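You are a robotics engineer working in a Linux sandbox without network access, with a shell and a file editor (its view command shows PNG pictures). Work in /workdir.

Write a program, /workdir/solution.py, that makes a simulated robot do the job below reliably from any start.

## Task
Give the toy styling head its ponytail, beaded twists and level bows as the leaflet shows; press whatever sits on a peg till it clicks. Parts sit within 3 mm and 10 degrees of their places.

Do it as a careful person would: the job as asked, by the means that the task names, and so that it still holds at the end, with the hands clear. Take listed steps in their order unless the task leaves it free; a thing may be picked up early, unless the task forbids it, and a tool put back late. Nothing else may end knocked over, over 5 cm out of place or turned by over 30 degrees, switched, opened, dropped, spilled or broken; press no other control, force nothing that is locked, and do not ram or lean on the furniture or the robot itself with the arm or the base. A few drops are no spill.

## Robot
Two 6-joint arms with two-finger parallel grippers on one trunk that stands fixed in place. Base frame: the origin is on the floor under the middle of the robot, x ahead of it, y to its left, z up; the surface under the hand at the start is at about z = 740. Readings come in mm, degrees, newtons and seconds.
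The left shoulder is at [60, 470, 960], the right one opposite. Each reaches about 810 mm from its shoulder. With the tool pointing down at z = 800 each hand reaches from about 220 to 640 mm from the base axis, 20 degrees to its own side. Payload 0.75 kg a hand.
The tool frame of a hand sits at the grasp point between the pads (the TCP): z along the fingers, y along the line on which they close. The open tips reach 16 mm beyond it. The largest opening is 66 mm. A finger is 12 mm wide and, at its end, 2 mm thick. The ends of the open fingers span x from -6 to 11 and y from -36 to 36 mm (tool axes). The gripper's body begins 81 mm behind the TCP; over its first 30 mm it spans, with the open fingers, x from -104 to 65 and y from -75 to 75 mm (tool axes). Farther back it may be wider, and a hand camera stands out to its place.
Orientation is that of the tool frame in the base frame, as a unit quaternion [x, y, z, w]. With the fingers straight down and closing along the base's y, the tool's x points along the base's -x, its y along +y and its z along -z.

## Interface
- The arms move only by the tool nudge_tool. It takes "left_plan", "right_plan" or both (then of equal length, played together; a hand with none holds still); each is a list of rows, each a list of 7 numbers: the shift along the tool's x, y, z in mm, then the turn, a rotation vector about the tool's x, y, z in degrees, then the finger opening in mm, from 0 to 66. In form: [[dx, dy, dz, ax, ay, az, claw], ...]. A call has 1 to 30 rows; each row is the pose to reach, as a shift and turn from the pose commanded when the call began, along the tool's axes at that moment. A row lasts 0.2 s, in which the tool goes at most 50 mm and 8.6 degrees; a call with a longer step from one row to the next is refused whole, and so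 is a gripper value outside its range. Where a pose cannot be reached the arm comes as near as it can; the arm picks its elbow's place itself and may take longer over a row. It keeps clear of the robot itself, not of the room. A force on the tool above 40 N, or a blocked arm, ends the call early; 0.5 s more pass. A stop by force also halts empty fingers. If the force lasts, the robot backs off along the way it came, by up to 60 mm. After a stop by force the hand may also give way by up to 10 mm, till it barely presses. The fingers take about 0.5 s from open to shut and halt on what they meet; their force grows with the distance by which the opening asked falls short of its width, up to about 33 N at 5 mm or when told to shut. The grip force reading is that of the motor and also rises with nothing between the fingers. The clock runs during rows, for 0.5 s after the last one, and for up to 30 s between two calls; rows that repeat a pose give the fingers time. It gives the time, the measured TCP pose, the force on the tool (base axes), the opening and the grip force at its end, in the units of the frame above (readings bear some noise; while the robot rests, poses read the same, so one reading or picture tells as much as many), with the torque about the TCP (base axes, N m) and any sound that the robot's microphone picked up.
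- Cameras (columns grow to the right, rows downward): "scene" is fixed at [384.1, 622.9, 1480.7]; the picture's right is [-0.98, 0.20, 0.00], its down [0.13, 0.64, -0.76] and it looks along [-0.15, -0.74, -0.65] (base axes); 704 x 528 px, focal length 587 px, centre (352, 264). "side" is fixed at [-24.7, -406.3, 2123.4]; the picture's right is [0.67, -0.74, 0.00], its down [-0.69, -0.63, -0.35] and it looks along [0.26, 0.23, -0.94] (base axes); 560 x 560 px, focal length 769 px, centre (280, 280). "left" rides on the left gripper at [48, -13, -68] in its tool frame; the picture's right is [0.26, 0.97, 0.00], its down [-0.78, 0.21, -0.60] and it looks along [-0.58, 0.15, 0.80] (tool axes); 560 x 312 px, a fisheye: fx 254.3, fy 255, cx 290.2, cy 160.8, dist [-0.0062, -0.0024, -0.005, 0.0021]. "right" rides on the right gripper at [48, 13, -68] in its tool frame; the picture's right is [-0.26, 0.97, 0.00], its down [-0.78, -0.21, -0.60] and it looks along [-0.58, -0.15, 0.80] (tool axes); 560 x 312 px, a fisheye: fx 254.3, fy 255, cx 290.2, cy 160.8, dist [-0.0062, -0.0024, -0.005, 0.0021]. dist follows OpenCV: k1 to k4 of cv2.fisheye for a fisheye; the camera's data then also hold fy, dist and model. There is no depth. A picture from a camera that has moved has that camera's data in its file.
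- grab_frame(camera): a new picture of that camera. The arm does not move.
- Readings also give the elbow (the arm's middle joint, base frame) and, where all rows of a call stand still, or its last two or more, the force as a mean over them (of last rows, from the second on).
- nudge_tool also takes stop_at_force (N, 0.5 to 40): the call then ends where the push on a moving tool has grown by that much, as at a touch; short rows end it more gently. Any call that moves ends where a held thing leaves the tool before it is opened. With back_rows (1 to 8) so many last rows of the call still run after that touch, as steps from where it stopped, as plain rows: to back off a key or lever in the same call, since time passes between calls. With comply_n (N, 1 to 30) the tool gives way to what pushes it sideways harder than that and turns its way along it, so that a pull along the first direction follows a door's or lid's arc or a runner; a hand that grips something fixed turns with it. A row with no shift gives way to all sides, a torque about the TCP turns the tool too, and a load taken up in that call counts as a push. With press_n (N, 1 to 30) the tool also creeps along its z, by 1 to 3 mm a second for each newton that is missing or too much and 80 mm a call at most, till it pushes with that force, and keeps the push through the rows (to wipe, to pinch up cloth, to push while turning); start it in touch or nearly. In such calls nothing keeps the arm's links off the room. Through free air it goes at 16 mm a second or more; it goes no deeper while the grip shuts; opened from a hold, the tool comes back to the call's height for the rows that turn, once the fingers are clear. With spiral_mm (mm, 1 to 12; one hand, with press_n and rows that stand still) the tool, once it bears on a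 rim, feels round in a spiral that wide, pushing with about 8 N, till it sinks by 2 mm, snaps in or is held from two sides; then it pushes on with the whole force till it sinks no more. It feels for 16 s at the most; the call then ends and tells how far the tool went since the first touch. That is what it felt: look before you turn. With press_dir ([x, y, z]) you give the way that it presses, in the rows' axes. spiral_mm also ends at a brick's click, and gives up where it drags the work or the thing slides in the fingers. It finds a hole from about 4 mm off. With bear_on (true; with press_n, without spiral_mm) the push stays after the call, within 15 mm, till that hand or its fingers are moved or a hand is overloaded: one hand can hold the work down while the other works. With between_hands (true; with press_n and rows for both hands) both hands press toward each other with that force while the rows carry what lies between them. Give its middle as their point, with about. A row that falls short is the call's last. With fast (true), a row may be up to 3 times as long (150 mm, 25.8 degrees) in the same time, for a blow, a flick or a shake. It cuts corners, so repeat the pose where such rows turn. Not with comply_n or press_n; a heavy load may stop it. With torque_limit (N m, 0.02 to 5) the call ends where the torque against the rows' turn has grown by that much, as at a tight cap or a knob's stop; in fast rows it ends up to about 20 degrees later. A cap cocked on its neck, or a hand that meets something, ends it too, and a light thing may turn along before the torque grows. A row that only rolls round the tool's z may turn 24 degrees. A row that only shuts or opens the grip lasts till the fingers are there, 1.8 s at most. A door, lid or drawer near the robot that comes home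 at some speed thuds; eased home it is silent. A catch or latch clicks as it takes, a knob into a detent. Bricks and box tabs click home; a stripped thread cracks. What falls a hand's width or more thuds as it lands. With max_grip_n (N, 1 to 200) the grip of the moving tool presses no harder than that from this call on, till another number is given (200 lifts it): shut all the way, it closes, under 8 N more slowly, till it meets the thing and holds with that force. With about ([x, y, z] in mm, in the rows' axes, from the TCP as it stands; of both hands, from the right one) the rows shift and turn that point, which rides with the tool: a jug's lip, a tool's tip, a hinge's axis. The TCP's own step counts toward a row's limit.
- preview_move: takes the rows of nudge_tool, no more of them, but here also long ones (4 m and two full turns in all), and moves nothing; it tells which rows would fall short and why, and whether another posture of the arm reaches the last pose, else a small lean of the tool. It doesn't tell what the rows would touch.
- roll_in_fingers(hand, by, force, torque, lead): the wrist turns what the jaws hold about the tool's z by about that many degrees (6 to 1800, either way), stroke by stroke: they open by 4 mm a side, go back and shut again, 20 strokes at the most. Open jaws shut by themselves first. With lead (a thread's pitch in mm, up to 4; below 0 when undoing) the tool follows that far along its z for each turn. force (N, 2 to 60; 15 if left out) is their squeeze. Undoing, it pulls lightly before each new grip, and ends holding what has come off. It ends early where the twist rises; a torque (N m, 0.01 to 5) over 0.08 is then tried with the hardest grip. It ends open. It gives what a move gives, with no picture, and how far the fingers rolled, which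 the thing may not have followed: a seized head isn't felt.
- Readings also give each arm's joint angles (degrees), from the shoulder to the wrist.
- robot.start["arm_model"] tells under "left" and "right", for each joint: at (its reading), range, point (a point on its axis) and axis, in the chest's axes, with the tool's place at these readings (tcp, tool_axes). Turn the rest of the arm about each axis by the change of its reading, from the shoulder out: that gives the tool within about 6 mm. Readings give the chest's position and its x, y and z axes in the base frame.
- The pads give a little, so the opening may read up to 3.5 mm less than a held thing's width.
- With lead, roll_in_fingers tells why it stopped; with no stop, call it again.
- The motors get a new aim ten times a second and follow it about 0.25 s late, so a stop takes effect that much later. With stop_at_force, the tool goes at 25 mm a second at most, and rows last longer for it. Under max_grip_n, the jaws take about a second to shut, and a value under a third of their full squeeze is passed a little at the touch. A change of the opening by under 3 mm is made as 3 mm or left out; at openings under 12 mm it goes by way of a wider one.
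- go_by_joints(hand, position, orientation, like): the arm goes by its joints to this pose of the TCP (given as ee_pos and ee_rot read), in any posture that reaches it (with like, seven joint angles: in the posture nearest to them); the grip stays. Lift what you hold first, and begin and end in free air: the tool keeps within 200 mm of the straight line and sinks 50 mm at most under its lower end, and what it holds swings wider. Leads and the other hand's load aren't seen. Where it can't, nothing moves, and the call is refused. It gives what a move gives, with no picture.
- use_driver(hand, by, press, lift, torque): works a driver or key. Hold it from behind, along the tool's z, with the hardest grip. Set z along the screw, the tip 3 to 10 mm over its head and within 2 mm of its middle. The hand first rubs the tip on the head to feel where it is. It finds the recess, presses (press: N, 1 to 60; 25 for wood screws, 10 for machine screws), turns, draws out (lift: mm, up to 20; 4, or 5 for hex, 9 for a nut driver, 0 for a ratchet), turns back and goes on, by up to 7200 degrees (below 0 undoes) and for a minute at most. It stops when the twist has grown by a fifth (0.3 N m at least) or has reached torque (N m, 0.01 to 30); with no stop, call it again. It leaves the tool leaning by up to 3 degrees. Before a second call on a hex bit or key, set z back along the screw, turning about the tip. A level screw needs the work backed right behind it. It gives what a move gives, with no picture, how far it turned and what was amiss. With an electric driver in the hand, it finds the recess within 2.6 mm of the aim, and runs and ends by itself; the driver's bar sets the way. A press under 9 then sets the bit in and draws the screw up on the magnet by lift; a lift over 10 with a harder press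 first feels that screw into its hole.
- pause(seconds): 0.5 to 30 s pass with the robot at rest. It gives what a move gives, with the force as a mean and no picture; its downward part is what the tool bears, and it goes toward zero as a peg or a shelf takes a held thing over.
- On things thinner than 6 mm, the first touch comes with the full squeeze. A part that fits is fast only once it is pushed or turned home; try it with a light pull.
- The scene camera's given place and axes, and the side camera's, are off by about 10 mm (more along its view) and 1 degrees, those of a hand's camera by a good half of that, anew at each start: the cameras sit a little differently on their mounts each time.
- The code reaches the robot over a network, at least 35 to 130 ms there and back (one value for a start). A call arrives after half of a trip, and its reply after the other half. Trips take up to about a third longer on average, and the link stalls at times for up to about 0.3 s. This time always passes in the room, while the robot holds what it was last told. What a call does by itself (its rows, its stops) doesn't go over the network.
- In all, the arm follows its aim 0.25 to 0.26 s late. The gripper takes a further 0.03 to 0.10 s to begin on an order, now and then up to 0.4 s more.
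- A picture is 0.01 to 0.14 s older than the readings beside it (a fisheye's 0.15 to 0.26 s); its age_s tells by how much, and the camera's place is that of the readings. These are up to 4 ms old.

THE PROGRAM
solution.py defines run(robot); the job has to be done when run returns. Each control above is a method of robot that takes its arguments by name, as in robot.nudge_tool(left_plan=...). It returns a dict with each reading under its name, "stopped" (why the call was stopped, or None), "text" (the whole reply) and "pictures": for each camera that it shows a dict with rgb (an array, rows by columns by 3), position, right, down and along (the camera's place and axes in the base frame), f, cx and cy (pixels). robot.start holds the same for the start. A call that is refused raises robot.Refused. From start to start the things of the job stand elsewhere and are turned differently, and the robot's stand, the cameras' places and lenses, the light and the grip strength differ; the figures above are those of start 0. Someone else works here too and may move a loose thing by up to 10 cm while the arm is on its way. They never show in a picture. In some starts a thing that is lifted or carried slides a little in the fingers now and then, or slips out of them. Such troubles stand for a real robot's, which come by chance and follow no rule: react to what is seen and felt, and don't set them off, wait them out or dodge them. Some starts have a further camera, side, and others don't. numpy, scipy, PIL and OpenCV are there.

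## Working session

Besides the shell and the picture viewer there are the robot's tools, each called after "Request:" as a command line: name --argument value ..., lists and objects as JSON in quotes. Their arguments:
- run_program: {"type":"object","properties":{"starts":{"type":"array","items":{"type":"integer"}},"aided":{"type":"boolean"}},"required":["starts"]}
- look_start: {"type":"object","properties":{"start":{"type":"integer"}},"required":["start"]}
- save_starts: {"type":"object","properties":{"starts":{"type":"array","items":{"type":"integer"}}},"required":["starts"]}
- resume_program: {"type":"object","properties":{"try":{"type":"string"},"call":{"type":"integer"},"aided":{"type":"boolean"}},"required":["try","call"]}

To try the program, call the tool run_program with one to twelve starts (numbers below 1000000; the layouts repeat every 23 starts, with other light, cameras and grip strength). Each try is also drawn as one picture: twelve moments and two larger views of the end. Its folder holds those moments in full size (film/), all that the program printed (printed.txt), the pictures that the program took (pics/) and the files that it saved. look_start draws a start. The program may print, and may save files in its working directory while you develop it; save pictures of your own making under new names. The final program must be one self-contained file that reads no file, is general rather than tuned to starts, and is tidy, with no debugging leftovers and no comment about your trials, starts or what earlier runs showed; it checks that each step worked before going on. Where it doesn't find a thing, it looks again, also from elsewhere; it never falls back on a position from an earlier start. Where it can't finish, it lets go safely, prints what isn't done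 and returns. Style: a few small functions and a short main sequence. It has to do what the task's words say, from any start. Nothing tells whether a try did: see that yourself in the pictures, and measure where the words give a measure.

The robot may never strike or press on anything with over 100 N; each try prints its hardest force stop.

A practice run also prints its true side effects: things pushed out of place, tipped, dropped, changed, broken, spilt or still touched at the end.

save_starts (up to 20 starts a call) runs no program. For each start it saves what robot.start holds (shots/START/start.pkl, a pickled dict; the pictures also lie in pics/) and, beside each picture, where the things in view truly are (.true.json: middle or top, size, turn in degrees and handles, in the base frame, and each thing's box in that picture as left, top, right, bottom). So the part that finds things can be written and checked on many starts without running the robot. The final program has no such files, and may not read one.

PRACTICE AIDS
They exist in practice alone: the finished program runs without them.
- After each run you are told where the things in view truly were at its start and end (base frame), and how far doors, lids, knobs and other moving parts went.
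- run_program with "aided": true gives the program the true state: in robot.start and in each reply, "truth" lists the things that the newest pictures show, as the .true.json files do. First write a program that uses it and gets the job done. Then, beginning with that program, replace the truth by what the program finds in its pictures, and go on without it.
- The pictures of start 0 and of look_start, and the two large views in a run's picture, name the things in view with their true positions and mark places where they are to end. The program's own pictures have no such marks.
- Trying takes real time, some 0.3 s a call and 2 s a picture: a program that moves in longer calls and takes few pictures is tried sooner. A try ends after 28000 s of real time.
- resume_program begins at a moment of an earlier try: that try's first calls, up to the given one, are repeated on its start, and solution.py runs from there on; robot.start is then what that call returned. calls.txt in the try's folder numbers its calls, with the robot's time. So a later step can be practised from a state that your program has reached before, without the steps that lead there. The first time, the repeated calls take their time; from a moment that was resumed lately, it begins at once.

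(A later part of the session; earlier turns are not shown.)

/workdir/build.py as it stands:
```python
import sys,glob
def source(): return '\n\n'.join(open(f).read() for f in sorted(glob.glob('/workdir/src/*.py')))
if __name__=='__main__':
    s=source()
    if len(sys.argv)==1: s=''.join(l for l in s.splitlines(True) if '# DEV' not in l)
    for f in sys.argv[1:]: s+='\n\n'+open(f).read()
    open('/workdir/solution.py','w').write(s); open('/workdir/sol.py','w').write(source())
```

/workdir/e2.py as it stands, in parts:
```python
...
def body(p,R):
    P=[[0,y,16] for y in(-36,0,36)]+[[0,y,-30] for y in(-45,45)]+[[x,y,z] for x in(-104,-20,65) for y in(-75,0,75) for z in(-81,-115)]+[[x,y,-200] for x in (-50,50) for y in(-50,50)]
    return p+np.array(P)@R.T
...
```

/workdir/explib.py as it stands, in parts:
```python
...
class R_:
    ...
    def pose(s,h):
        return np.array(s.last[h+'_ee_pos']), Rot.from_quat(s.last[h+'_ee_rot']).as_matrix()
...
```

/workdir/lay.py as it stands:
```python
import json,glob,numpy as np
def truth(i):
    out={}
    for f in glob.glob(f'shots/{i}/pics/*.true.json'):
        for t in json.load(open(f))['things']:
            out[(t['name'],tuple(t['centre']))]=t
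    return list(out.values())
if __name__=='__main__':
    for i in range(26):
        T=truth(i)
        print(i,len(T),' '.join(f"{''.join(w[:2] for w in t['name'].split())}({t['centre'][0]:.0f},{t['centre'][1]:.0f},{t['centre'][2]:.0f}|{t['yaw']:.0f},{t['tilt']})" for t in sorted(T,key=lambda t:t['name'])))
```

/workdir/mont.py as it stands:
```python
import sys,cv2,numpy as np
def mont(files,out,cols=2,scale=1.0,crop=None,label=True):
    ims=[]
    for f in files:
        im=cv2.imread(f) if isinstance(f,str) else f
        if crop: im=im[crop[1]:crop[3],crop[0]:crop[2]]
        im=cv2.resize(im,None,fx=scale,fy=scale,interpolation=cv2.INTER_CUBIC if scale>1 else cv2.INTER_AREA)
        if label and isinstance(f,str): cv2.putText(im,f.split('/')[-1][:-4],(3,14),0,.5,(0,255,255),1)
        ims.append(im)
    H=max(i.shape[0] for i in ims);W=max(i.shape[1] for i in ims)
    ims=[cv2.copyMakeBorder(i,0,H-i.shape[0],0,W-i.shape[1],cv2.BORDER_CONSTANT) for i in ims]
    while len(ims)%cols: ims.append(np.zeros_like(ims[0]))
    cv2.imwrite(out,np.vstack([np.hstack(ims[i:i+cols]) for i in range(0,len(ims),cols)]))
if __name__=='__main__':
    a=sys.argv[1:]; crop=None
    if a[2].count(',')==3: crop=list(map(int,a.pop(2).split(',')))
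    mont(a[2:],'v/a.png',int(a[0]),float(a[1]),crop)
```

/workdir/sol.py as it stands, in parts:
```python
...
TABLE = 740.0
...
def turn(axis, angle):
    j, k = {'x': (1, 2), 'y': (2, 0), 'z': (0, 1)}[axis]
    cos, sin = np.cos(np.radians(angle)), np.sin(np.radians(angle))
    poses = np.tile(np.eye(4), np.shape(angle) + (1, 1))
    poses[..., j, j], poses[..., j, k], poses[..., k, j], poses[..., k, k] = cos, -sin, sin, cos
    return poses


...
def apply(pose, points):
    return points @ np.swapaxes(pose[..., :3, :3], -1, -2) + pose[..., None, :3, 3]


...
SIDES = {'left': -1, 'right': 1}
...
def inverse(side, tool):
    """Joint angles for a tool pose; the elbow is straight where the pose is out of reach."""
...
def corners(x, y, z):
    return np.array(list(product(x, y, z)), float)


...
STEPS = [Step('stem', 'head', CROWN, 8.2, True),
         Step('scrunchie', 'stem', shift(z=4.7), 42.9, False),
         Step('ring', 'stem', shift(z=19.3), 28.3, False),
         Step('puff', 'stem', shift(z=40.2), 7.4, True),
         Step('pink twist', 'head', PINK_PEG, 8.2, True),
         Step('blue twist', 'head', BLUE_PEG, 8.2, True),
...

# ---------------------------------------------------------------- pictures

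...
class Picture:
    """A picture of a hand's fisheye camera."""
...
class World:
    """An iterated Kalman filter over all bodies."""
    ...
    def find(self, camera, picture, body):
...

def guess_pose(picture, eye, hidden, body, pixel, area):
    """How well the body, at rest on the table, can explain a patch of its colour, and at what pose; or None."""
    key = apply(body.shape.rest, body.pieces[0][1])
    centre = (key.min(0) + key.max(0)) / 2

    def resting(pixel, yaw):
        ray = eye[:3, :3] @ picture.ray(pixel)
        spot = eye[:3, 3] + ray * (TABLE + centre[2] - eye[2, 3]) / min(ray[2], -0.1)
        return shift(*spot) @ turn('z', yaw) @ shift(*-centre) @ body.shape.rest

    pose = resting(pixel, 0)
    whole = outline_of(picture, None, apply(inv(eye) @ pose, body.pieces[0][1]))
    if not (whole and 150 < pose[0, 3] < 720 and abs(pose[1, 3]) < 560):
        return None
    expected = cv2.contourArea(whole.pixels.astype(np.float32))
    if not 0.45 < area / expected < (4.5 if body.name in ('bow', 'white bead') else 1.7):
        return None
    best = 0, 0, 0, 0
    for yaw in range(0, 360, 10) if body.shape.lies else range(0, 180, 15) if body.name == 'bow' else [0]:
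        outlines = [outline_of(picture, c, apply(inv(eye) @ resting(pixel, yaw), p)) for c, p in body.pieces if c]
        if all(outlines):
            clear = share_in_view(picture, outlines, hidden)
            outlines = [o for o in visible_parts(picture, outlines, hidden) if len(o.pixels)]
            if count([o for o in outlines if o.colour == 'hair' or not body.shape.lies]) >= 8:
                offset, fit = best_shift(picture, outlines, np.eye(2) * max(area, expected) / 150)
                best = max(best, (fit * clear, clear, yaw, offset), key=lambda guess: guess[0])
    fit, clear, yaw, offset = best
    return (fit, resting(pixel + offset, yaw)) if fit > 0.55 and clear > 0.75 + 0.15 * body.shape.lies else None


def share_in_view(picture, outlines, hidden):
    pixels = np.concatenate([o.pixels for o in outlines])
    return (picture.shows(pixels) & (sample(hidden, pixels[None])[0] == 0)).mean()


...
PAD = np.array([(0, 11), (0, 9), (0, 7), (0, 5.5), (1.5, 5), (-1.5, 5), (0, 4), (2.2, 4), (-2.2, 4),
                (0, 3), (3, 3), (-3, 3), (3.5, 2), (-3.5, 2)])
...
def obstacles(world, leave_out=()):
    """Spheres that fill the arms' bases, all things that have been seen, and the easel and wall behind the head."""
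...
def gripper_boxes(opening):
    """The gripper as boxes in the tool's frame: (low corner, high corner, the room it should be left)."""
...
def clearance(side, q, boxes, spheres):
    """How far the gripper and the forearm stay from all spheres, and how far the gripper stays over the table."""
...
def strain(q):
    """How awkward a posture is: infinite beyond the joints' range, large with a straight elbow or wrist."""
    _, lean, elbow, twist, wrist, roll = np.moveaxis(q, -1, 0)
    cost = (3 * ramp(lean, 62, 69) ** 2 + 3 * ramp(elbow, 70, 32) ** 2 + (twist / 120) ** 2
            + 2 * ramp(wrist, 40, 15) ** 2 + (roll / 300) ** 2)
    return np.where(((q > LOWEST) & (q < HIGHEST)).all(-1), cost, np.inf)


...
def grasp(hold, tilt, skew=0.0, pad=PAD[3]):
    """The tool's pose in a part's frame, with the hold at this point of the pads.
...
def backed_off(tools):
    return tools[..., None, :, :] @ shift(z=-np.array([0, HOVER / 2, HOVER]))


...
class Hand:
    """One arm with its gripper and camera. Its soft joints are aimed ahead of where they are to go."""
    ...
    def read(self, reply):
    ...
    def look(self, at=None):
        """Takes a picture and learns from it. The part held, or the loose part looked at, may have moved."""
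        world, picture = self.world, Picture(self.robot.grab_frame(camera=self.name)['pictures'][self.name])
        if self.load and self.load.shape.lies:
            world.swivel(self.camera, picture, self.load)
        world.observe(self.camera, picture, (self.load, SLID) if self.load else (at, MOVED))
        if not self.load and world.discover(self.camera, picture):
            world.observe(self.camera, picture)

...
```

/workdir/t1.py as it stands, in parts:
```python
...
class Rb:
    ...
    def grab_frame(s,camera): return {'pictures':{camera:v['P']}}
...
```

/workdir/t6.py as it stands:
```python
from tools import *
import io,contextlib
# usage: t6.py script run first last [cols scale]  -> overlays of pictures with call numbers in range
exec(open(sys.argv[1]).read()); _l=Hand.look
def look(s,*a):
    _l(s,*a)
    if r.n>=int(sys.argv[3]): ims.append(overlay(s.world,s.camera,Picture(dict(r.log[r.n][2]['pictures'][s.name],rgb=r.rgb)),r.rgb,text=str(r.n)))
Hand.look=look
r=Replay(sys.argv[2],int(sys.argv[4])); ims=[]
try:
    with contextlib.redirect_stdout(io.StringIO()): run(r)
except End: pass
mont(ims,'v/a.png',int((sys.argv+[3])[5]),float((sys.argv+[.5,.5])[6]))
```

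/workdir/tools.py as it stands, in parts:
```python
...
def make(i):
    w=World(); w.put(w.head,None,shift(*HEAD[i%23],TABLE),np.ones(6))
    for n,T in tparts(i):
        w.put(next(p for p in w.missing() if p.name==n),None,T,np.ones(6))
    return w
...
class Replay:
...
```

Request:
run_program --starts '[26,32,33,34,35,36,37,38,39,40,41,45]'

```text
start 26: the program ran to its end; ended at 82 s after 38 calls; force stops 0; side effects: none; picture: runs/019_start26/film.png
truly, at the start (base frame, mm): pink toy scrunchie middle [375.0, 229.0, 747.0], turned -88.0 degrees; yellow ponytail ring middle [556.0, 327.0, 746.0], turned -93.0 degrees; white hair bead middle [583.0, -193.0, 748.0], turned 47.0 degrees; purple hair bead middle [354.0, -8.0, 748.0], turned -101.0 degrees; white hair bead middle [412.0, 291.0, 748.0], turned 6.0 degrees; purple hair bead middle [353.0, -200.0, 748.0], turned -128.0 degrees; ponytail stem middle [514.0, 24.0, 751.0], turned -104.0 degrees; curly hair puff middle [578.0, -50.0, 763.0], turned -94.0 degrees; pink banded hair twist middle [563.0, 55.0, 750.0], turned 152.0 degrees; pink ball bobble middle [534.0, 227.0, 751.0], turned -84.0 degrees; blue banded hair twist middle [501.0, -111.0, 750.0], turned 98.0 degrees; blue ball bobble middle [390.0, -95.0, 751.0], turned 152.0 degrees; green toy bow middle [321.0, 135.0, 748.0], turned -131.0 degrees; green toy bow middle [421.0, -36.0, 748.0], turned 13.0 degrees
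truly, at the end (base frame, mm): pink toy scrunchie middle [375.0, 229.0, 747.0], turned -88.0 degrees; yellow ponytail ring middle [556.0, 327.0, 746.0], turned -93.0 degrees; white hair bead middle [583.0, -193.0, 748.0], turned 47.0 degrees; purple hair bead middle [354.0, -8.0, 748.0], turned -101.0 degrees; white hair bead middle [412.0, 291.0, 748.0], turned 6.0 degrees; purple hair bead middle [353.0, -200.0, 748.0], turned -128.0 degrees; curly hair puff middle [578.0, -50.0, 763.0], turned -94.0 degrees; pink banded hair twist middle [563.0, 55.0, 750.0], turned 152.0 degrees; pink ball bobble middle [534.0, 227.0, 751.0], turned -84.0 degrees; blue banded hair twist middle [501.0, -111.0, 750.0], turned 98.0 degrees; blue ball bobble middle [390.0, -95.0, 751.0], turned 152.0 degrees; green toy bow middle [321.0, 135.0, 748.0], turned -131.0 degrees; green toy bow middle [421.0, -36.0, 748.0], turned 13.0 degrees; white round brick middle [338.0, -460.0, 752.0], turned 84.0 degrees; white one-by-two brick middle [337.0, -513.0, 752.0], turned -89.0 degrees; white two-by-two brick middle [407.0, -464.0, 752.0], turned 86.0 degrees
Not done: stem, scrunchie, ring, puff, pink twist, blue twist, white bead, white bead, purple bead, purple bead, pink bobble, blue bobble, bow, bow. The stem: it is out of reach. calls 38 real 84 cpu 8

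start 32: the program ran to its end; ended at 705 s after 445 calls; force stops 0; side effects: none; picture: runs/019_start32/film.png
truly, at the start (base frame, mm): pink toy scrunchie middle [308.0, -275.0, 747.0], turned 100.0 degrees; yellow ponytail ring middle [261.0, -18.0, 746.0], turned 153.0 degrees; white hair bead middle [552.0, -201.0, 748.0], turned 171.0 degrees; purple hair bead middle [296.0, 40.0, 748.0], turned -74.0 degrees; white hair bead middle [498.0, -200.0, 748.0], turned 146.0 degrees; purple hair bead middle [304.0, -109.0, 748.0], turned -65.0 degrees; ponytail stem middle [523.0, 100.0, 751.0], turned 143.0 degrees; curly hair puff middle [407.0, -327.0, 763.0], turned 130.0 degrees; pink banded hair twist middle [527.0, -265.0, 750.0], turned 101.0 degrees; pink ball bobble middle [561.0, 166.0, 751.0], turned -109.0 degrees; blue banded hair twist middle [529.0, -387.0, 750.0], turned 11.0 degrees; blue ball bobble middle [340.0, -180.0, 751.0], turned -169.0 degrees; green toy bow middle [384.0, -234.0, 748.0], turned -77.0 degrees; green toy bow middle [322.0, -345.0, 748.0], turned -128.0 degrees
truly, at the end (base frame, mm): pink toy scrunchie middle [428.0, -101.0, 916.0], turned 10.0 degrees; yellow ponytail ring middle [428.0, -100.0, 930.0], turned -42.0 degrees; white hair bead middle [440.0, -164.0, 899.0], turned -20.0 degrees; purple hair bead middle [441.0, -26.0, 909.0], turned 141.0 degrees; white hair bead middle [439.0, -38.0, 899.0], turned 37.0 degrees; purple hair bead middle [441.0, -175.0, 909.0], turned -129.0 degrees; ponytail stem middle [428.0, -101.0, 928.0], turned 89.0 degrees; curly hair puff middle [428.0, -101.0, 968.0], turned 40.0 degrees; pink banded hair twist middle [440.0, -35.0, 903.0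], turned 170.0 degrees; pink ball bobble middle [444.0, -11.0, 924.0], turned -84.0 degrees; blue banded hair twist middle [440.0, -166.0, 903.0], turned -161.0 degrees; blue ball bobble middle [444.0, -191.0, 924.0], turned -15.0 degrees; green toy bow middle [380.0, -134.0, 879.0], turned -51.0 degrees; green toy bow middle [380.0, -68.0, 879.0], turned -128.0 degrees; floral chest drawer middle [398.0, 497.0, 780.0], turned -87.0 degrees; gold drawer knob middle [303.0, 517.0, 749.0], turned -90.0 degrees
calls 445 real 892 cpu 27

start 33: the program ran to its end; ended at 801 s after 485 calls; force stops 0; side effects: none; picture: runs/019_start33/film.png
truly, at the start (base frame, mm): pink toy scrunchie middle [382.0, -159.0, 747.0], turned 90.0 degrees; yellow ponytail ring middle [598.0, 200.0, 746.0], turned 157.0 degrees; white hair bead middle [357.0, 41.0, 748.0], turned 5.0 degrees; purple hair bead middle [441.0, 182.0, 748.0], turned 131.0 degrees; white hair bead middle [388.0, 293.0, 748.0], turned 106.0 degrees; purple hair bead middle [305.0, -24.0, 748.0], turned -96.0 degrees; ponytail stem middle [370.0, 106.0, 751.0], turned 167.0 degrees; curly hair puff middle [538.0, -223.0, 763.0], turned -15.0 degrees; pink banded hair twist middle [502.0, 266.0, 750.0], turned 41.0 degrees; pink ball bobble middle [349.0, 171.0, 751.0], turned 22.0 degrees; blue banded hair twist middle [405.0, -70.0, 750.0], turned -12.0 degrees; blue ball bobble middle [561.0, -82.0, 751.0], turned 87.0 degrees; green toy bow middle [450.0, -135.0, 748.0], turned -151.0 degrees; green toy bow middle [426.0, -228.0, 748.0], turned -29.0 degrees
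truly, at the end (base frame, mm): pink toy scrunchie middle [478.0, 50.0, 916.0], turned 180.0 degrees; yellow ponytail ring middle [479.0, 49.0, 930.0], turned 82.0 degrees; white hair bead middle [490.0, -14.0, 899.0], turned -53.0 degrees; purple hair bead middle [491.0, 123.0, 909.0], turned -10.0 degrees; white hair bead middle [489.0, 112.0, 899.0], turned 15.0 degrees; purple hair bead middle [491.0, -25.0, 909.0], turned 67.0 degrees; ponytail stem middle [478.0, 49.0, 928.0], turned 106.0 degrees; curly hair puff middle [478.0, 49.0, 968.0], turned -61.0 degrees; pink banded hair twist middle [490.0, 115.0, 903.0], turned 138.0 degrees; pink ball bobble middle [494.0, 139.0, 924.0], turned 5.0 degrees; blue banded hair twist middle [490.0, -17.0, 903.0], turned -177.0 degrees; blue ball bobble middle [494.0, -41.0, 924.0], turned -14.0 degrees; green toy bow middle [430.0, 16.0, 879.0], turned -52.0 degrees; green toy bow middle [430.0, 82.0, 879.0], turned -128.0 degrees; white round brick middle [338.0, -511.0, 752.0], turned 84.0 degrees; white two-by-two brick middle [407.0, -514.0, 752.0], turned 86.0 degrees
calls 485 real 957 cpu 28

start 34: the program ran to its end; ended at 678 s after 444 calls; force stops 0; side effects: none; picture: runs/019_start34/film.png
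truly, at the start (base frame, mm): pink toy scrunchie middle [309.0, -151.0, 747.0], turned -171.0 degrees; yellow ponytail ring middle [298.0, 46.0, 746.0], turned 151.0 degrees; white hair bead middle [338.0, -260.0, 748.0], turned 3.0 degrees; purple hair bead middle [265.0, -282.0, 748.0], turned -87.0 degrees; white hair bead middle [365.0, 35.0, 748.0], turned -130.0 degrees; purple hair bead middle [462.0, 7.0, 748.0], turned -87.0 degrees; ponytail stem middle [497.0, -280.0, 751.0], turned -96.0 degrees; curly hair puff middle [263.0, -422.0, 763.0], turned 128.0 degrees; pink banded hair twist middle [399.0, -54.0, 750.0], turned -171.0 degrees; pink ball bobble middle [468.0, 101.0, 751.0], turned -108.0 degrees; blue banded hair twist middle [411.0, -414.0, 750.0], turned 24.0 degrees; blue ball bobble middle [322.0, -88.0, 751.0], turned -15.0 degrees; green toy bow middle [534.0, -226.0, 748.0], turned -131.0 degrees; green toy bow middle [430.0, -335.0, 748.0], turned 21.0 degrees; floral chest drawer middle [398.0, 447.0, 780.0], turned -87.0 degrees; floral chest drawer middle [398.0, 537.0, 780.0], turned -95.0 degrees
truly, at the end (base frame, mm): pink toy scrunchie middle [428.0, -150.0, 916.0], turned -156.0 degrees; yellow ponytail ring middle [429.0, -151.0, 930.0], turned 1.0 degrees; white hair bead middle [439.0, -214.0, 899.0], turned 138.0 degrees; purple hair bead middle [441.0, -225.0, 909.0], turned -25.0 degrees; white hair bead middle [439.0, -88.0, 899.0], turned 15.0 degrees; purple hair bead middle [441.0, -77.0, 909.0], turned -38.0 degrees; ponytail stem middle [428.0, -151.0, 928.0], turned 45.0 degrees; curly hair puff middle [428.0, -151.0, 968.0], turned 52.0 degrees; pink banded hair twist middle [440.0, -85.0, 903.0],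 turned 138.0 degrees; pink ball bobble middle [444.0, -61.0, 924.0], turned -126.0 degrees; blue banded hair twist middle [440.0, -217.0, 903.0], turned -81.0 degrees; blue ball bobble middle [444.0, -241.0, 924.0], turned -60.0 degrees; green toy bow middle [380.0, -184.0, 879.0], turned 128.0 degrees; green toy bow middle [380.0, -118.0, 879.0], turned 52.0 degrees; floral chest drawer middle [398.0, 447.0, 780.0], turned -87.0 degrees; gold drawer knob middle [303.0, 467.0, 749.0], turned -90.0 degrees
calls 444 real 868 cpu 31

start 35: the program ran to its end; ended at 58 s after 26 calls; force stops 0; side effects: none; picture: runs/019_start35/film.png
truly, at the start (base frame, mm): pink toy scrunchie middle [429.0, -286.0, 747.0], turned 30.0 degrees; yellow ponytail ring middle [586.0, 168.0, 746.0], turned 82.0 degrees; white hair bead middle [529.0, -310.0, 748.0], turned 121.0 degrees; purple hair bead middle [425.0, -226.0, 748.0], turned 92.0 degrees; white hair bead middle [567.0, -166.0, 748.0], turned 109.0 degrees; purple hair bead middle [342.0, -117.0, 748.0], turned -164.0 degrees; ponytail stem middle [568.0, 93.0, 751.0], turned 12.0 degrees; curly hair puff middle [521.0, -234.0, 763.0], turned -122.0 degrees; pink banded hair twist middle [359.0, 219.0, 750.0], turned -103.0 degrees; pink ball bobble middle [513.0, 103.0, 751.0], turned -27.0 degrees; blue banded hair twist middle [304.0, -344.0, 750.0], turned -10.0 degrees; blue ball bobble middle [596.0, -59.0, 751.0], turned 43.0 degrees; green toy bow middle [360.0, -205.0, 748.0], turned 4.0 degrees; green toy bow middle [448.0, -356.0, 748.0], turned 52.0 degrees
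truly, at the end (base frame, mm): pink toy scrunchie middle [429.0, -286.0, 747.0], turned 30.0 degrees; yellow ponytail ring middle [586.0, 168.0, 746.0], turned 82.0 degrees; white hair bead middle [529.0, -310.0, 748.0], turned 121.0 degrees; purple hair bead middle [425.0, -226.0, 748.0], turned 92.0 degrees; white hair bead middle [567.0, -166.0, 748.0], turned 109.0 degrees; purple hair bead middle [342.0, -117.0, 748.0], turned -164.0 degrees; ponytail stem middle [568.0, 93.0, 751.0], turned 12.0 degrees; curly hair puff middle [521.0, -234.0, 763.0], turned -122.0 degrees; pink banded hair twist middle [359.0, 219.0, 750.0], turned -103.0 degrees; pink ball bobble middle [513.0, 103.0, 751.0], turned -27.0 degrees; blue banded hair twist middle [304.0, -344.0, 750.0], turned -10.0 degrees; blue ball bobble middle [596.0, -59.0, 751.0], turned 43.0 degrees; green toy bow middle [360.0, -205.0, 748.0], turned 4.0 degrees; green toy bow middle [448.0, -356.0, 748.0], turned 52.0 degrees; floral chest drawer middle [448.0, 547.0, 780.0], turned -87.0 degrees; gold drawer knob middle [353.0, 567.0, 749.0], turned -90.0 degrees
Not done: stem, scrunchie, ring, puff, pink twist, blue twist, white bead, white bead, purple bead, purple bead, pink bobble, blue bobble, bow, bow. The stem: the head is nowhere to be seen. calls 26 real 58 cpu 5

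start 36: the program ran to its end; ended at 753 s after 486 calls; force stops 0; side effects: none; picture: runs/019_start36/film.png
truly, at the start (base frame, mm): pink toy scrunchie middle [401.0, -258.0, 747.0], turned -68.0 degrees; yellow ponytail ring middle [385.0, 160.0, 746.0], turned 78.0 degrees; white hair bead middle [535.0, -264.0, 748.0], turned -170.0 degrees; purple hair bead middle [536.0, 34.0, 748.0], turned -48.0 degrees; white hair bead middle [415.0, 27.0, 748.0], turned 73.0 degrees; purple hair bead middle [493.0, -265.0, 748.0], turned -141.0 degrees; ponytail stem middle [462.0, 197.0, 751.0], turned 124.0 degrees; curly hair puff middle [326.0, -360.0, 763.0], turned 168.0 degrees; pink banded hair twist middle [349.0, -52.0, 750.0], turned 156.0 degrees; pink ball bobble middle [641.0, 187.0, 751.0], turned 133.0 degrees; blue banded hair twist middle [567.0, -322.0, 750.0], turned 0.0 degrees; blue ball bobble middle [512.0, -366.0, 751.0], turned -122.0 degrees; green toy bow middle [327.0, -108.0, 748.0], turned 172.0 degrees; green toy bow middle [380.0, -159.0, 748.0], turned -130.0 degrees
truly, at the end (base frame, mm): pink toy scrunchie middle [478.0, -100.0, 916.0], turned 111.0 degrees; yellow ponytail ring middle [478.0, -101.0, 930.0], turned -39.0 degrees; white hair bead middle [489.0, -164.0, 899.0], turned 23.0 degrees; purple hair bead middle [491.0, -26.0, 909.0], turned 23.0 degrees; white hair bead middle [489.0, -38.0, 899.0], turned 86.0 degrees; purple hair bead middle [491.0, -175.0, 909.0], turned -7.0 degrees; ponytail stem middle [478.0, -101.0, 928.0], turned -1.0 degrees; curly hair puff middle [478.0, -101.0, 968.0], turned -26.0 degrees; pink banded hair twist middle [490.0, -35.0, 903.0], turned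 125.0 degrees; pink ball bobble middle [494.0, -11.0, 924.0], turned -143.0 degrees; blue banded hair twist middle [490.0, -166.0, 903.0], turned -171.0 degrees; blue ball bobble middle [494.0, -191.0, 924.0], turned -105.0 degrees; green toy bow middle [430.0, -68.0, 879.0], turned -128.0 degrees; green toy bow middle [430.0, -134.0, 879.0], turned 128.0 degrees; gold drawer knob middle [353.0, 517.0, 749.0], turned -90.0 degrees; floral chest drawer middle [448.0, 587.0, 780.0], turned -95.0 degrees
calls 486 real 947 cpu 28

start 37: the program ran to its end; ended at 938 s after 555 calls; force stops 0; side effects: none; picture: runs/019_start37/film.png
truly, at the start (base frame, mm): pink toy scrunchie middle [299.0, 30.0, 747.0], turned -16.0 degrees; yellow ponytail ring middle [366.0, -32.0, 746.0], turned -141.0 degrees; white hair bead middle [276.0, -87.0, 748.0], turned 155.0 degrees; purple hair bead middle [302.0, -144.0, 748.0], turned 174.0 degrees; white hair bead middle [436.0, -11.0, 748.0], turned -93.0 degrees; purple hair bead middle [288.0, -33.0, 748.0], turned 131.0 degrees; ponytail stem middle [521.0, -249.0, 751.0], turned -89.0 degrees; curly hair puff middle [511.0, -325.0, 763.0], turned -100.0 degrees; pink banded hair twist middle [417.0, 119.0, 750.0], turned -105.0 degrees; pink ball bobble middle [327.0, -97.0, 751.0], turned -47.0 degrees; blue banded hair twist middle [347.0, -251.0, 750.0], turned -141.0 degrees; blue ball bobble middle [446.0, -368.0, 751.0], turned 21.0 degrees; green toy bow middle [539.0, -183.0, 748.0], turned 37.0 degrees; green toy bow middle [355.0, -333.0, 748.0], turned 147.0 degrees; leaflet middle [681.0, -285.0, 873.0], turned -90.0 degrees
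truly, at the end (base frame, mm): pink toy scrunchie middle [429.0, -151.0, 916.0], turned -147.0 degrees; yellow ponytail ring middle [428.0, -150.0, 930.0], turned -155.0 degrees; white hair bead middle [439.0, -214.0, 899.0], turned 150.0 degrees; purple hair bead middle [441.0, -225.0, 909.0], turned 148.0 degrees; white hair bead middle [440.0, -88.0, 899.0], turned -42.0 degrees; purple hair bead middle [441.0, -77.0, 909.0], turned -53.0 degrees; ponytail stem middle [428.0, -151.0, 928.0], turned 46.0 degrees; curly hair puff middle [428.0, -151.0, 968.0], turned 110.0 degrees; pink banded hair twist middle [440.0, -85.0, 903.0], turned 170.0 degrees; pink ball bobble middle [444.0, -61.0, 924.0], turned 56.0 degrees; blue banded hair twist middle [440.0, -217.0, 903.0], turned 176.0 degrees; blue ball bobble middle [444.0, -241.0, 924.0], turned 66.0 degrees; green toy bow middle [380.0, -184.0, 879.0], turned 128.0 degrees; green toy bow middle [380.0, -118.0, 879.0], turned 52.0 degrees; floral chest drawer middle [398.0, 447.0, 780.0], turned -87.0 degrees; floral chest drawer middle [398.0, 537.0, 780.0], turned -95.0 degrees
calls 555 real 1141 cpu 34

start 38: the program ran to its end; ended at 690 s after 449 calls; force stops 0; side effects: none; picture: runs/019_start38/film.png
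truly, at the start (base frame, mm): pink toy scrunchie middle [223.0, -234.0, 747.0], turned -162.0 degrees; yellow ponytail ring middle [265.0, -126.0, 746.0], turned 174.0 degrees; white hair bead middle [246.0, -408.0, 748.0], turned -167.0 degrees; purple hair bead middle [315.0, 29.0, 748.0], turned -31.0 degrees; white hair bead middle [211.0, 116.0, 748.0], turned 6.0 degrees; purple hair bead middle [349.0, -315.0, 748.0], turned -13.0 degrees; ponytail stem middle [445.0, 93.0, 751.0], turned 50.0 degrees; curly hair puff middle [444.0, -282.0, 763.0], turned -163.0 degrees; pink banded hair twist middle [319.0, -216.0, 750.0], turned -44.0 degrees; pink ball bobble middle [448.0, 12.0, 751.0], turned -122.0 degrees; blue banded hair twist middle [281.0, -312.0, 750.0], turned -72.0 degrees; blue ball bobble middle [453.0, -70.0, 751.0], turned 163.0 degrees; green toy bow middle [301.0, -25.0, 748.0], turned -29.0 degrees; green toy bow middle [457.0, -178.0, 748.0], turned -102.0 degrees; leaflet middle [637.0, -226.0, 873.0], turned -90.0 degrees
truly, at the end (base frame, mm): pink toy scrunchie middle [379.0, -101.0, 916.0], turned 153.0 degrees; yellow ponytail ring middle [379.0, -100.0, 930.0], turned -95.0 degrees; white hair bead middle [390.0, -164.0, 899.0], turned -122.0 degrees; purple hair bead middle [391.0, -27.0, 909.0], turned 175.0 degrees; white hair bead middle [389.0, -38.0, 899.0], turned -97.0 degrees; purple hair bead middle [391.0, -175.0, 909.0], turned 20.0 degrees; ponytail stem middle [378.0, -101.0, 928.0], turned -29.0 degrees; curly hair puff middle [378.0, -101.0, 968.0], turned -73.0 degrees; pink banded hair twist middle [390.0, -35.0, 903.0], turned -179.0 degrees; pink ball bobble middle [394.0, -11.0, 924.0], turned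 10.0 degrees; blue banded hair twist middle [390.0, -167.0, 903.0], turned -59.0 degrees; blue ball bobble middle [394.0, -191.0, 924.0], turned 156.0 degrees; green toy bow middle [330.0, -68.0, 879.0], turned 52.0 degrees; green toy bow middle [330.0, -134.0, 879.0], turned -52.0 degrees; floral chest drawer middle [348.0, 497.0, 780.0], turned -87.0 degrees; grooved mirror post middle [453.0, 472.0, 790.0], turned 90.0 degrees
calls 449 real 871 cpu 50

start 39: the program ran to its end; ended at 650 s after 434 calls; force stops 0; side effects: none; picture: runs/019_start39/film.png
truly, at the start (base frame, mm): pink toy scrunchie middle [278.0, -184.0, 747.0], turned 68.0 degrees; yellow ponytail ring middle [527.0, 144.0, 746.0], turned -120.0 degrees; white hair bead middle [374.0, -63.0, 748.0], turned 153.0 degrees; purple hair bead middle [358.0, 131.0, 748.0], turned -152.0 degrees; white hair bead middle [287.0, 200.0, 748.0], turned -21.0 degrees; purple hair bead middle [524.0, 18.0, 748.0], turned -157.0 degrees; ponytail stem middle [351.0, 194.0, 751.0], turned 30.0 degrees; curly hair puff middle [471.0, -282.0, 763.0], turned -149.0 degrees; pink banded hair twist middle [330.0, 334.0, 750.0], turned 137.0 degrees; pink ball bobble middle [301.0, 81.0, 751.0], turned 42.0 degrees; blue banded hair twist middle [371.0, -138.0, 750.0], turned -10.0 degrees; blue ball bobble middle [539.0, -102.0, 751.0], turned 71.0 degrees; green toy bow middle [509.0, 216.0, 748.0], turned 0.0 degrees; green toy bow middle [246.0, -262.0, 748.0], turned -49.0 degrees
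truly, at the end (base frame, mm): pink toy scrunchie middle [429.0, 50.0, 916.0], turned -141.0 degrees; yellow ponytail ring middle [429.0, 49.0, 930.0], turned -105.0 degrees; white hair bead middle [439.0, -14.0, 899.0], turned -8.0 degrees; purple hair bead middle [441.0, 123.0, 909.0], turned 42.0 degrees; white hair bead middle [439.0, 112.0, 899.0], turned -9.0 degrees; purple hair bead middle [441.0, -25.0, 909.0], turned 61.0 degrees; ponytail stem middle [428.0, 49.0, 928.0], turned -30.0 degrees; curly hair puff middle [428.0, 49.0, 968.0], turned -169.0 degrees; pink banded hair twist middle [440.0, 115.0, 903.0], turned 104.0 degrees; pink ball bobble middle [444.0, 139.0, 924.0], turned 77.0 degrees; blue banded hair twist middle [440.0, -17.0, 903.0], turned -123.0 degrees; blue ball bobble middle [444.0, -41.0, 924.0], turned 7.0 degrees; green toy bow middle [380.0, 82.0, 879.0], turned -128.0 degrees; green toy bow middle [380.0, 16.0, 879.0], turned -52.0 degrees; white round brick middle [288.0, -511.0, 752.0], turned 84.0 degrees; white two-by-two brick middle [357.0, -514.0, 752.0], turned 86.0 degrees
calls 434 real 827 cpu 29

start 40: the program ran to its end; ended at 815 s after 501 calls; force stops 0; side effects: none; picture: runs/019_start40/film.png
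truly, at the start (base frame, mm): pink toy scrunchie middle [359.0, -239.0, 747.0], turned -165.0 degrees; yellow ponytail ring middle [296.0, 87.0, 746.0], turned 143.0 degrees; white hair bead middle [301.0, 15.0, 748.0], turned -169.0 degrees; purple hair bead middle [312.0, -68.0, 748.0], turned -11.0 degrees; white hair bead middle [254.0, -54.0, 748.0], turned 27.0 degrees; purple hair bead middle [533.0, -103.0, 748.0], turned 93.0 degrees; ponytail stem middle [507.0, -160.0, 751.0], turned -132.0 degrees; curly hair puff middle [456.0, -286.0, 763.0], turned 19.0 degrees; pink banded hair twist middle [502.0, 112.0, 750.0], turned 99.0 degrees; pink ball bobble middle [467.0, 194.0, 751.0], turned -88.0 degrees; blue banded hair twist middle [394.0, -160.0, 750.0], turned -40.0 degrees; blue ball bobble middle [406.0, 70.0, 751.0], turned 120.0 degrees; green toy bow middle [612.0, 82.0, 748.0], turned -2.0 degrees; green toy bow middle [299.0, -179.0, 748.0], turned -68.0 degrees
truly, at the end (base frame, mm): pink toy scrunchie middle [428.0, -50.0, 916.0], turned 16.0 degrees; yellow ponytail ring middle [428.0, -50.0, 930.0], turned 83.0 degrees; white hair bead middle [439.0, -114.0, 899.0], turned 17.0 degrees; purple hair bead middle [441.0, 23.0, 909.0], turned 111.0 degrees; white hair bead middle [439.0, 12.0, 899.0], turned -140.0 degrees; purple hair bead middle [441.0, -125.0, 909.0], turned -80.0 degrees; ponytail stem middle [428.0, -51.0, 928.0], turned 89.0 degrees; curly hair puff middle [428.0, -51.0, 968.0], turned 140.0 degrees; pink banded hair twist middle [440.0, 15.0, 903.0], turned 170.0 degrees; pink ball bobble middle [444.0, 39.0, 924.0], turned 124.0 degrees; blue banded hair twist middle [440.0, -117.0, 903.0], turned -79.0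 degrees; blue ball bobble middle [444.0, -141.0, 924.0], turned 142.0 degrees; green toy bow middle [380.0, -84.0, 879.0], turned 129.0 degrees; green toy bow middle [380.0, -18.0, 879.0], turned 52.0 degrees; grooved mirror post middle [503.0, 522.0, 790.0], turned 90.0 degrees; floral chest drawer middle [398.0, 637.0, 780.0], turned -95.0 degrees
calls 501 real 1019 cpu 38

start 41: the program ran to its end; ended at 152 s after 74 calls; force stops 0; side effects: sty stem is still touched; picture: runs/019_start41/film.png
truly, at the start (base frame, mm): pink toy scrunchie middle [326.0, -198.0, 747.0], turned -135.0 degrees; yellow ponytail ring middle [313.0, 81.0, 746.0], turned 143.0 degrees; white hair bead middle [575.0, -266.0, 748.0], turned 28.0 degrees; purple hair bead middle [342.0, -118.0, 748.0], turned 29.0 degrees; white hair bead middle [557.0, -174.0, 748.0], turned -122.0 degrees; purple hair bead middle [551.0, -373.0, 748.0], turned 59.0 degrees; ponytail stem middle [330.0, -273.0, 751.0], turned -131.0 degrees; curly hair puff middle [458.0, -260.0, 763.0], turned -150.0 degrees; pink banded hair twist middle [462.0, 58.0, 750.0], turned -135.0 degrees; pink ball bobble middle [553.0, -12.0, 751.0], turned -114.0 degrees; blue banded hair twist middle [397.0, -437.0, 750.0], turned -150.0 degrees; blue ball bobble middle [479.0, -423.0, 751.0], turned -30.0 degrees; green toy bow middle [381.0, -43.0, 748.0], turned 106.0 degrees; green toy bow middle [438.0, -361.0, 748.0], turned 18.0 degrees; floral chest drawer middle [448.0, 447.0, 780.0], turned -87.0 degrees; floral chest drawer middle [448.0, 537.0, 780.0], turned -95.0 degrees
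truly, at the end (base frame, mm): pink toy scrunchie middle [326.0, -198.0, 747.0], turned -135.0 degrees; yellow ponytail ring middle [313.0, 81.0, 746.0], turned 143.0 degrees; white hair bead middle [575.0, -266.0, 748.0], turned 28.0 degrees; purple hair bead middle [342.0, -118.0, 748.0], turned 29.0 degrees; white hair bead middle [557.0, -174.0, 748.0], turned -122.0 degrees; purple hair bead middle [551.0, -373.0, 748.0], turned 59.0 degrees; ponytail stem middle [286.0, -429.0, 1101.0], turned 77.0 degrees; curly hair puff middle [458.0, -260.0, 763.0], turned -150.0 degrees; pink banded hair twist middle [462.0, 58.0, 750.0], turned -135.0 degrees; pink ball bobble middle [553.0, -12.0, 751.0], turned -114.0 degrees; blue banded hair twist middle [397.0, -437.0, 750.0], turned -150.0 degrees; blue ball bobble middle [479.0, -423.0, 751.0], turned -30.0 degrees; green toy bow middle [381.0, -43.0, 748.0], turned 106.0 degrees; green toy bow middle [438.0, -361.0, 748.0], turned 18.0 degrees; floral chest drawer middle [448.0, 447.0, 780.0], turned -87.0 degrees; gold drawer knob middle [353.0, 467.0, 749.0], turned -90.0 degrees
Not done: stem, scrunchie, ring, puff, pink twist, blue twist, white bead, white bead, purple bead, purple bead, pink bobble, blue bobble, bow, bow. The stem: the part cannot be brought there as it is held. calls 74 real 160 cpu 11

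start 45: the program ran to its end; ended at 860 s after 521 calls; force stops 0; side effects: none; picture: runs/019_start45/film.png
truly, at the start (base frame, mm): pink toy scrunchie middle [300.0, -297.0, 747.0], turned -115.0 degrees; yellow ponytail ring middle [279.0, -58.0, 746.0], turned 28.0 degrees; white hair bead middle [477.0, -291.0, 748.0], turned 40.0 degrees; purple hair bead middle [418.0, 124.0, 748.0], turned -28.0 degrees; white hair bead middle [452.0, 48.0, 748.0], turned -60.0 degrees; purple hair bead middle [360.0, -23.0, 748.0], turned 113.0 degrees; ponytail stem middle [372.0, 41.0, 751.0], turned 130.0 degrees; curly hair puff middle [282.0, -177.0, 763.0], turned -40.0 degrees; pink banded hair twist middle [514.0, -99.0, 750.0], turned -15.0 degrees; pink ball bobble middle [292.0, 6.0, 751.0], turned 132.0 degrees; blue banded hair twist middle [410.0, -333.0, 750.0], turned -29.0 degrees; blue ball bobble middle [430.0, -398.0, 751.0], turned 41.0 degrees; green toy bow middle [445.0, -26.0, 748.0], turned -157.0 degrees; green toy bow middle [529.0, -225.0, 748.0], turned 79.0 degrees
truly, at the end (base frame, mm): pink toy scrunchie middle [428.0, -151.0, 916.0], turned 3.0 degrees; yellow ponytail ring middle [428.0, -151.0, 930.0], turned 42.0 degrees; white hair bead middle [439.0, -214.0, 899.0], turned 157.0 degrees; purple hair bead middle [441.0, -77.0, 909.0], turned -51.0 degrees; white hair bead middle [439.0, -88.0, 899.0], turned 62.0 degrees; purple hair bead middle [441.0, -225.0, 909.0], turned 14.0 degrees; ponytail stem middle [428.0, -151.0, 928.0], turned 60.0 degrees; curly hair puff middle [428.0, -151.0, 968.0], turned -9.0 degrees; pink banded hair twist middle [440.0, -85.0, 903.0], turned 143.0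 degrees; pink ball bobble middle [444.0, -61.0, 924.0], turned -44.0 degrees; blue banded hair twist middle [440.0, -217.0, 903.0], turned -39.0 degrees; blue ball bobble middle [444.0, -241.0, 924.0], turned 92.0 degrees; green toy bow middle [380.0, -118.0, 879.0], turned 52.0 degrees; green toy bow middle [380.0, -184.0, 879.0], turned -52.0 degrees; floral chest drawer middle [398.0, 447.0, 780.0], turned -87.0 degrees; gold drawer knob middle [303.0, 467.0, 749.0], turned -90.0 degrees
calls 521 real 1033 cpu 71
```

```bash
cd /workdir; python3 -c "
from lay import truth
for i in (3,22): print([(t['name'].split()[-1],[int(v) for v in t['centre'][:2]],int(t['yaw'])) for t in truth(i) if any(k in t['name'] for k in ('stem','twist','puff'))])"; cut -c1-200 runs/019_start26/notes.txt | head; cut -c1-200 runs/019_start41/notes.txt | head -20; python3 t6.py empty.py 19:35 1 26 4 .3
```

```text
[('stem', [514, 24], -104), ('puff', [578, -50], -94), ('twist', [563, 54], 152), ('twist', [501, -112], 98)]
[('stem', [372, 41], 130), ('puff', [282, -177], -40), ('twist', [514, -99], -15), ('twist', [410, -333], -29)]
Not done: stem, scrunchie, ring, puff, pink twist, blue twist, white bead, white bead, purple bead, purple bead, pink bobble, blue bobble, bow, bow. The stem: it is out of reach.
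stem right 0.8 tilt 60  # 37
stem: the part is no longer where it was
stem right 1.4 tilt 90  # 57
   at [-0.1 -0.4  0.9] fit 0.84 gap -1.0 held 0.85 [-0.9  0.4 -0.3] [-0. -0. -0.]
   swivel 0.45 0.58 -36.0
   swivel 0.39 0.51 -60.0
   swivel 0.49 0.73 -60.0
stem: the part cannot be brought there as it is held
Not done: stem, scrunchie, ring, puff, pink twist, blue twist, white bead, white bead, purple bead, purple bead, pink bobble, blue bobble, bow, bow. The stem: the part cannot be brought there as it is
```

View /workdir/v/a.png

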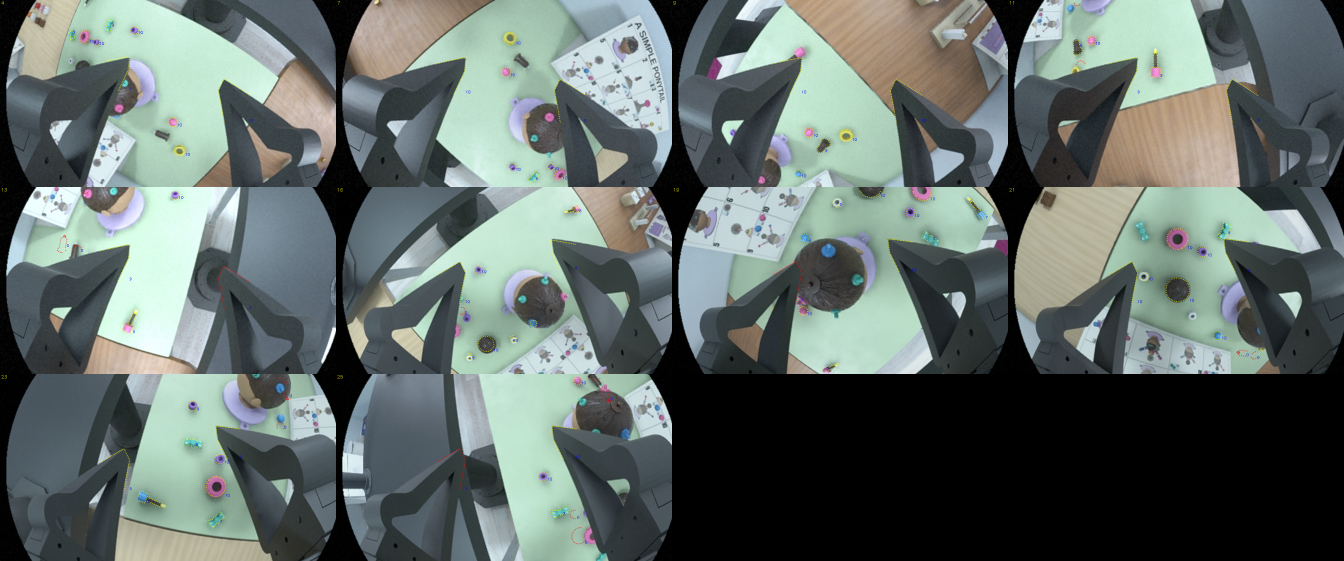

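```bash
cd /workdir && cat > t24.py <<'E'
from tools import *
import inspect
src=open('sol.py').read(); a=src.index('def guess_pose'); b=src.index('def share_in_view')
code=src[a:b].replace("    if not 0.45 < area","    if body.name=='head' and area>.2*expected: print('    area',round(area/expected,2),pose[:2,3].round(),end=' ')\n    if not 0.45 < area").replace("    fit, clear, yaw, offset = best\n","    fit, clear, yaw, offset = best\n    if body.name=='head': print('fit %.2f clear %.2f'%(fit,clear),end=' ')\n")
exec(code)
for run in sys.argv[1:]:
    r=Replay(run); w=World(); H={n:Hand(r,w,n) for n in SIDES}; print(run); k=0
    for i,(name,kw,rep) in enumerate(r.log[:27]):
        if i==0 or 'refused' in rep: continue
        if name=='grab_frame':
            r.n=i-1; h=H[kw['camera']]; P=Picture(r.grab_frame(camera=h.name)['pictures'][h.name]); w.head.known=False; ok=w.find(h.camera,P,w.head); print(' ->',i,ok)
        else:
            for h in H.values(): h.read(rep)
E
python3 t24.py 19:35 19:41; python3 t6.py empty.py 19:41 62 74 3 .4
```

```text
19:35
 -> 4 False
 -> 7 False
 -> 9 False
 -> 11 False
 -> 13 False
 -> 16 True
 -> 19 True
 -> 21 False
 -> 23 False
 -> 25 False
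19:41
 -> 4 False
 -> 7 False
 -> 9 False
 -> 11 False
 -> 13 False
 -> 16 True
 -> 19 True
 -> 21 True
 -> 23 True
 -> 25 False
```

View /workdir/v/a.png

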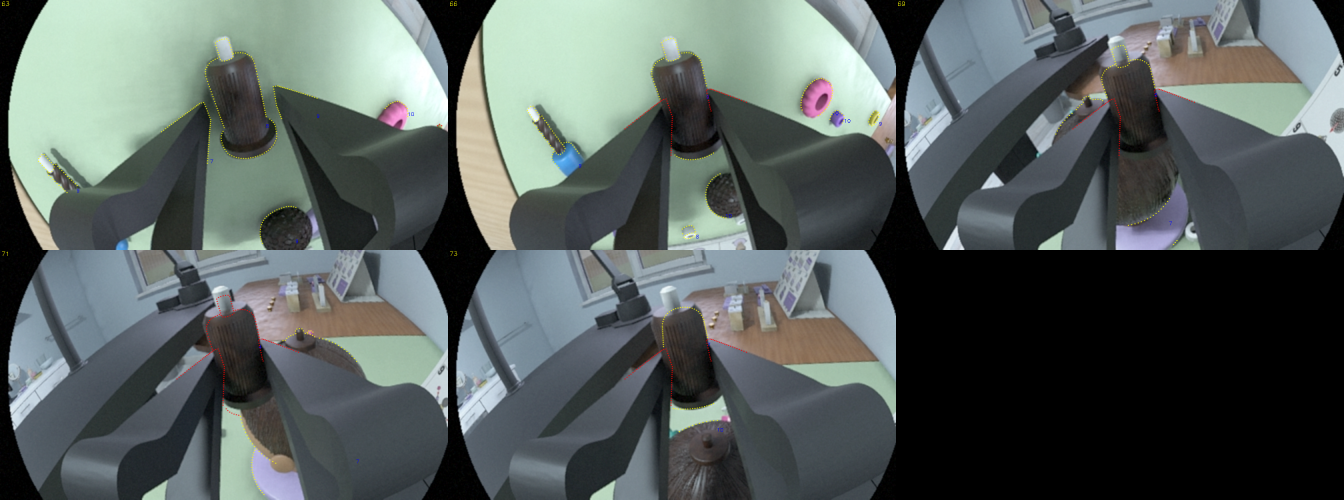

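```bash
cd /workdir && cat > t25.py <<'E'
from tools import *
from scipy.optimize import minimize
lay,name=int(sys.argv[1]),sys.argv[2].replace('_',' ')
w=make(lay); k=[s.part for s in STEPS].index(name)
for st in STEPS[:k]:
    p=next(p for p in w.parts if p.name==st.part and p.parent is None); p.parent=next(b for b in w.things if b.name==st.onto); p.pose=st.seat
rng=np.random.default_rng(0)
for part in [p for p in w.parts if p.name==name and p.parent is None]:
  sp=obstacles(w,[part]); print(name,(part.pose[:3,3]-w.head.pose[:3,3]).round(),part.pose[:3,2].round(2))
  for n,hold in enumerate(part.shape.holds):
    for hand,side in SIDES.items():
        N=60000; spin=rng.uniform(0,360,N) if part.shape.round else rng.choice([0,180],N); tilt=rng.uniform(-150,150,N) if not hold.tilts else np.full(N,90.); skew=rng.uniform(-hold.skew,hold.skew,N)
        T=part.pose@turn('z',spin)[:,None]@grasp(hold,tilt[:,None],skew[:,None],PAD); r=hold.opening/2+2
        cl=apply(T,corners((-2.5,8),(-r,r),[16]))[...,2].min(-1)>TABLE+1.5; ok=np.nonzero(cl.any(-1)&(T[:,0,2,2]<-.4))[0]; pad=cl[ok].argmax(-1); T=T[ok,pad]
        q=inverse(side,backed_off(T)); st=strain(q).max(-1); f=np.isfinite(st)
        if not f.any(): print(' ',n,hand,'unreachable'); continue
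        room,h=clearance(side,q[f],gripper_boxes(hold.opening),sp); room,h=room.min(-1),h.min(-1); room[h<-1]=-99; b=room.argmax(); i=ok[f][b]
        print(' ',n,hand,f'room {room[b]:.1f} tilt {tilt[i]:.0f} skew {skew[i]:.0f} pad {pad[f][b]} strain {st[f][b]:.1f} z',T[f][b][:3,2].round(2),'y',T[f][b][:3,1].round(2),q[f][b][0].round())
E
python3 t25.py 3 stem; python3 t25.py 3 pink_twist
```

```text
stem [ 59. -82.  13.] [-0.97  0.24 -0.09]
  0 left room -37.7 tilt 38 skew 14 pad 5 strain 0.7 z [ 0.81 -0.1  -0.57] y [ 0.01  0.99 -0.15] [ 56.  58.  72. -82.  39. 123.]
  0 right room -6.3 tilt -95 skew 13 pad 13 strain 4.7 z [ 0.11  0.42 -0.9 ] y [-0.4  -0.81 -0.43] [  43.   68.   36.   17.   55. -119.]
  1 left room -33.9 tilt 40 skew 13 pad 5 strain 0.7 z [ 0.8  -0.11 -0.59] y [ 0.03  0.99 -0.15] [ 56.  56.  75. -82.  37. 124.]
  1 right room -20.0 tilt 87 skew -14 pad 13 strain 3.7 z [ 0.22  0.31 -0.93] y [0.42 0.82 0.38] [46. 67. 37.  4. 54. 73.]
  2 left room -7.8 tilt 31 skew 40 pad 13 strain 3.7 z [ 0.79  0.22 -0.58] y [-0.43  0.87 -0.25] [ 60.  68.  49. -62.  63. 124.]
  2 right room -8.6 tilt 31 skew 43 pad 11 strain 0.9 z [ 0.77  0.28 -0.58] y [-0.48  0.85 -0.22] [ 56.  59.  68. -83.  29.  89.]
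  3 left room -41.4 tilt -114 skew 14 pad 10 strain 4.1 z [ 0.15 -0.14 -0.98] y [-0.88  0.43 -0.2 ] [ 45.  67.  35.  -0.  66. 108.]
  3 right room -2.7 tilt 81 skew -15 pad 3 strain 1.0 z [ 0.26  0.62 -0.74] y [-0.89  0.44  0.06] [ 42.  59.  63.  42.  25. -53.]
pink twist [111. -60.  10.] [-0.88  0.47  0.  ]
  0 left room -34.5 tilt 65 skew -14 pad 13 strain 2.0 z [ 0.17 -0.55 -0.82] y [ 0.64  0.69 -0.34] [ 32.  65.  45.  32.  46. -22.]
  0 right unreachable
  1 left room -28.8 tilt -67 skew 27 pad 7 strain 5.3 z [ 0.14 -0.47 -0.87] y [-0.81 -0.56  0.17] [ 34.  69.  37.  23.  54. 151.]
  1 right room -99.0 tilt 43 skew 52 pad 5 strain 6.0 z [ 0.74  0.43 -0.53] y [-0.42  0.9   0.14] [ 49.  69.  50. -77.  17.  96.]
  2 left room -33.7 tilt 75 skew -23 pad 11 strain 5.2 z [ 0.01 -0.48 -0.88] y [ 0.75  0.58 -0.31] [ 32.  69.  36.  27.  61. -26.]
  2 right room -42.4 tilt -74 skew -47 pad 12 strain 4.4 z [ 0.48  0.5  -0.72] y [ 0.38 -0.86 -0.34] [  47.   68.   45.   -1.   24. -149.]
  3 left room -37.3 tilt -78 skew 17 pad 10 strain 2.6 z [-0.   -0.43 -0.9 ] y [-0.68 -0.66  0.31] [ 33.  65.  42.  24.  61. 160.]
  3 right room -45.9 tilt -77 skew -49 pad 12 strain 3.7 z [ 0.45  0.54 -0.71] y [ 0.42 -0.83 -0.37] [  47.   67.   47.    7.   22. -157.]
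  4 left unreachable
  4 right room 17.2 tilt 90 skew 15 pad 0 strain 4.2 z [ 0.37  0.7  -0.61] y [-0.93  0.31 -0.2 ] [ 39.  68.  48.  53.  22. -80.]
```

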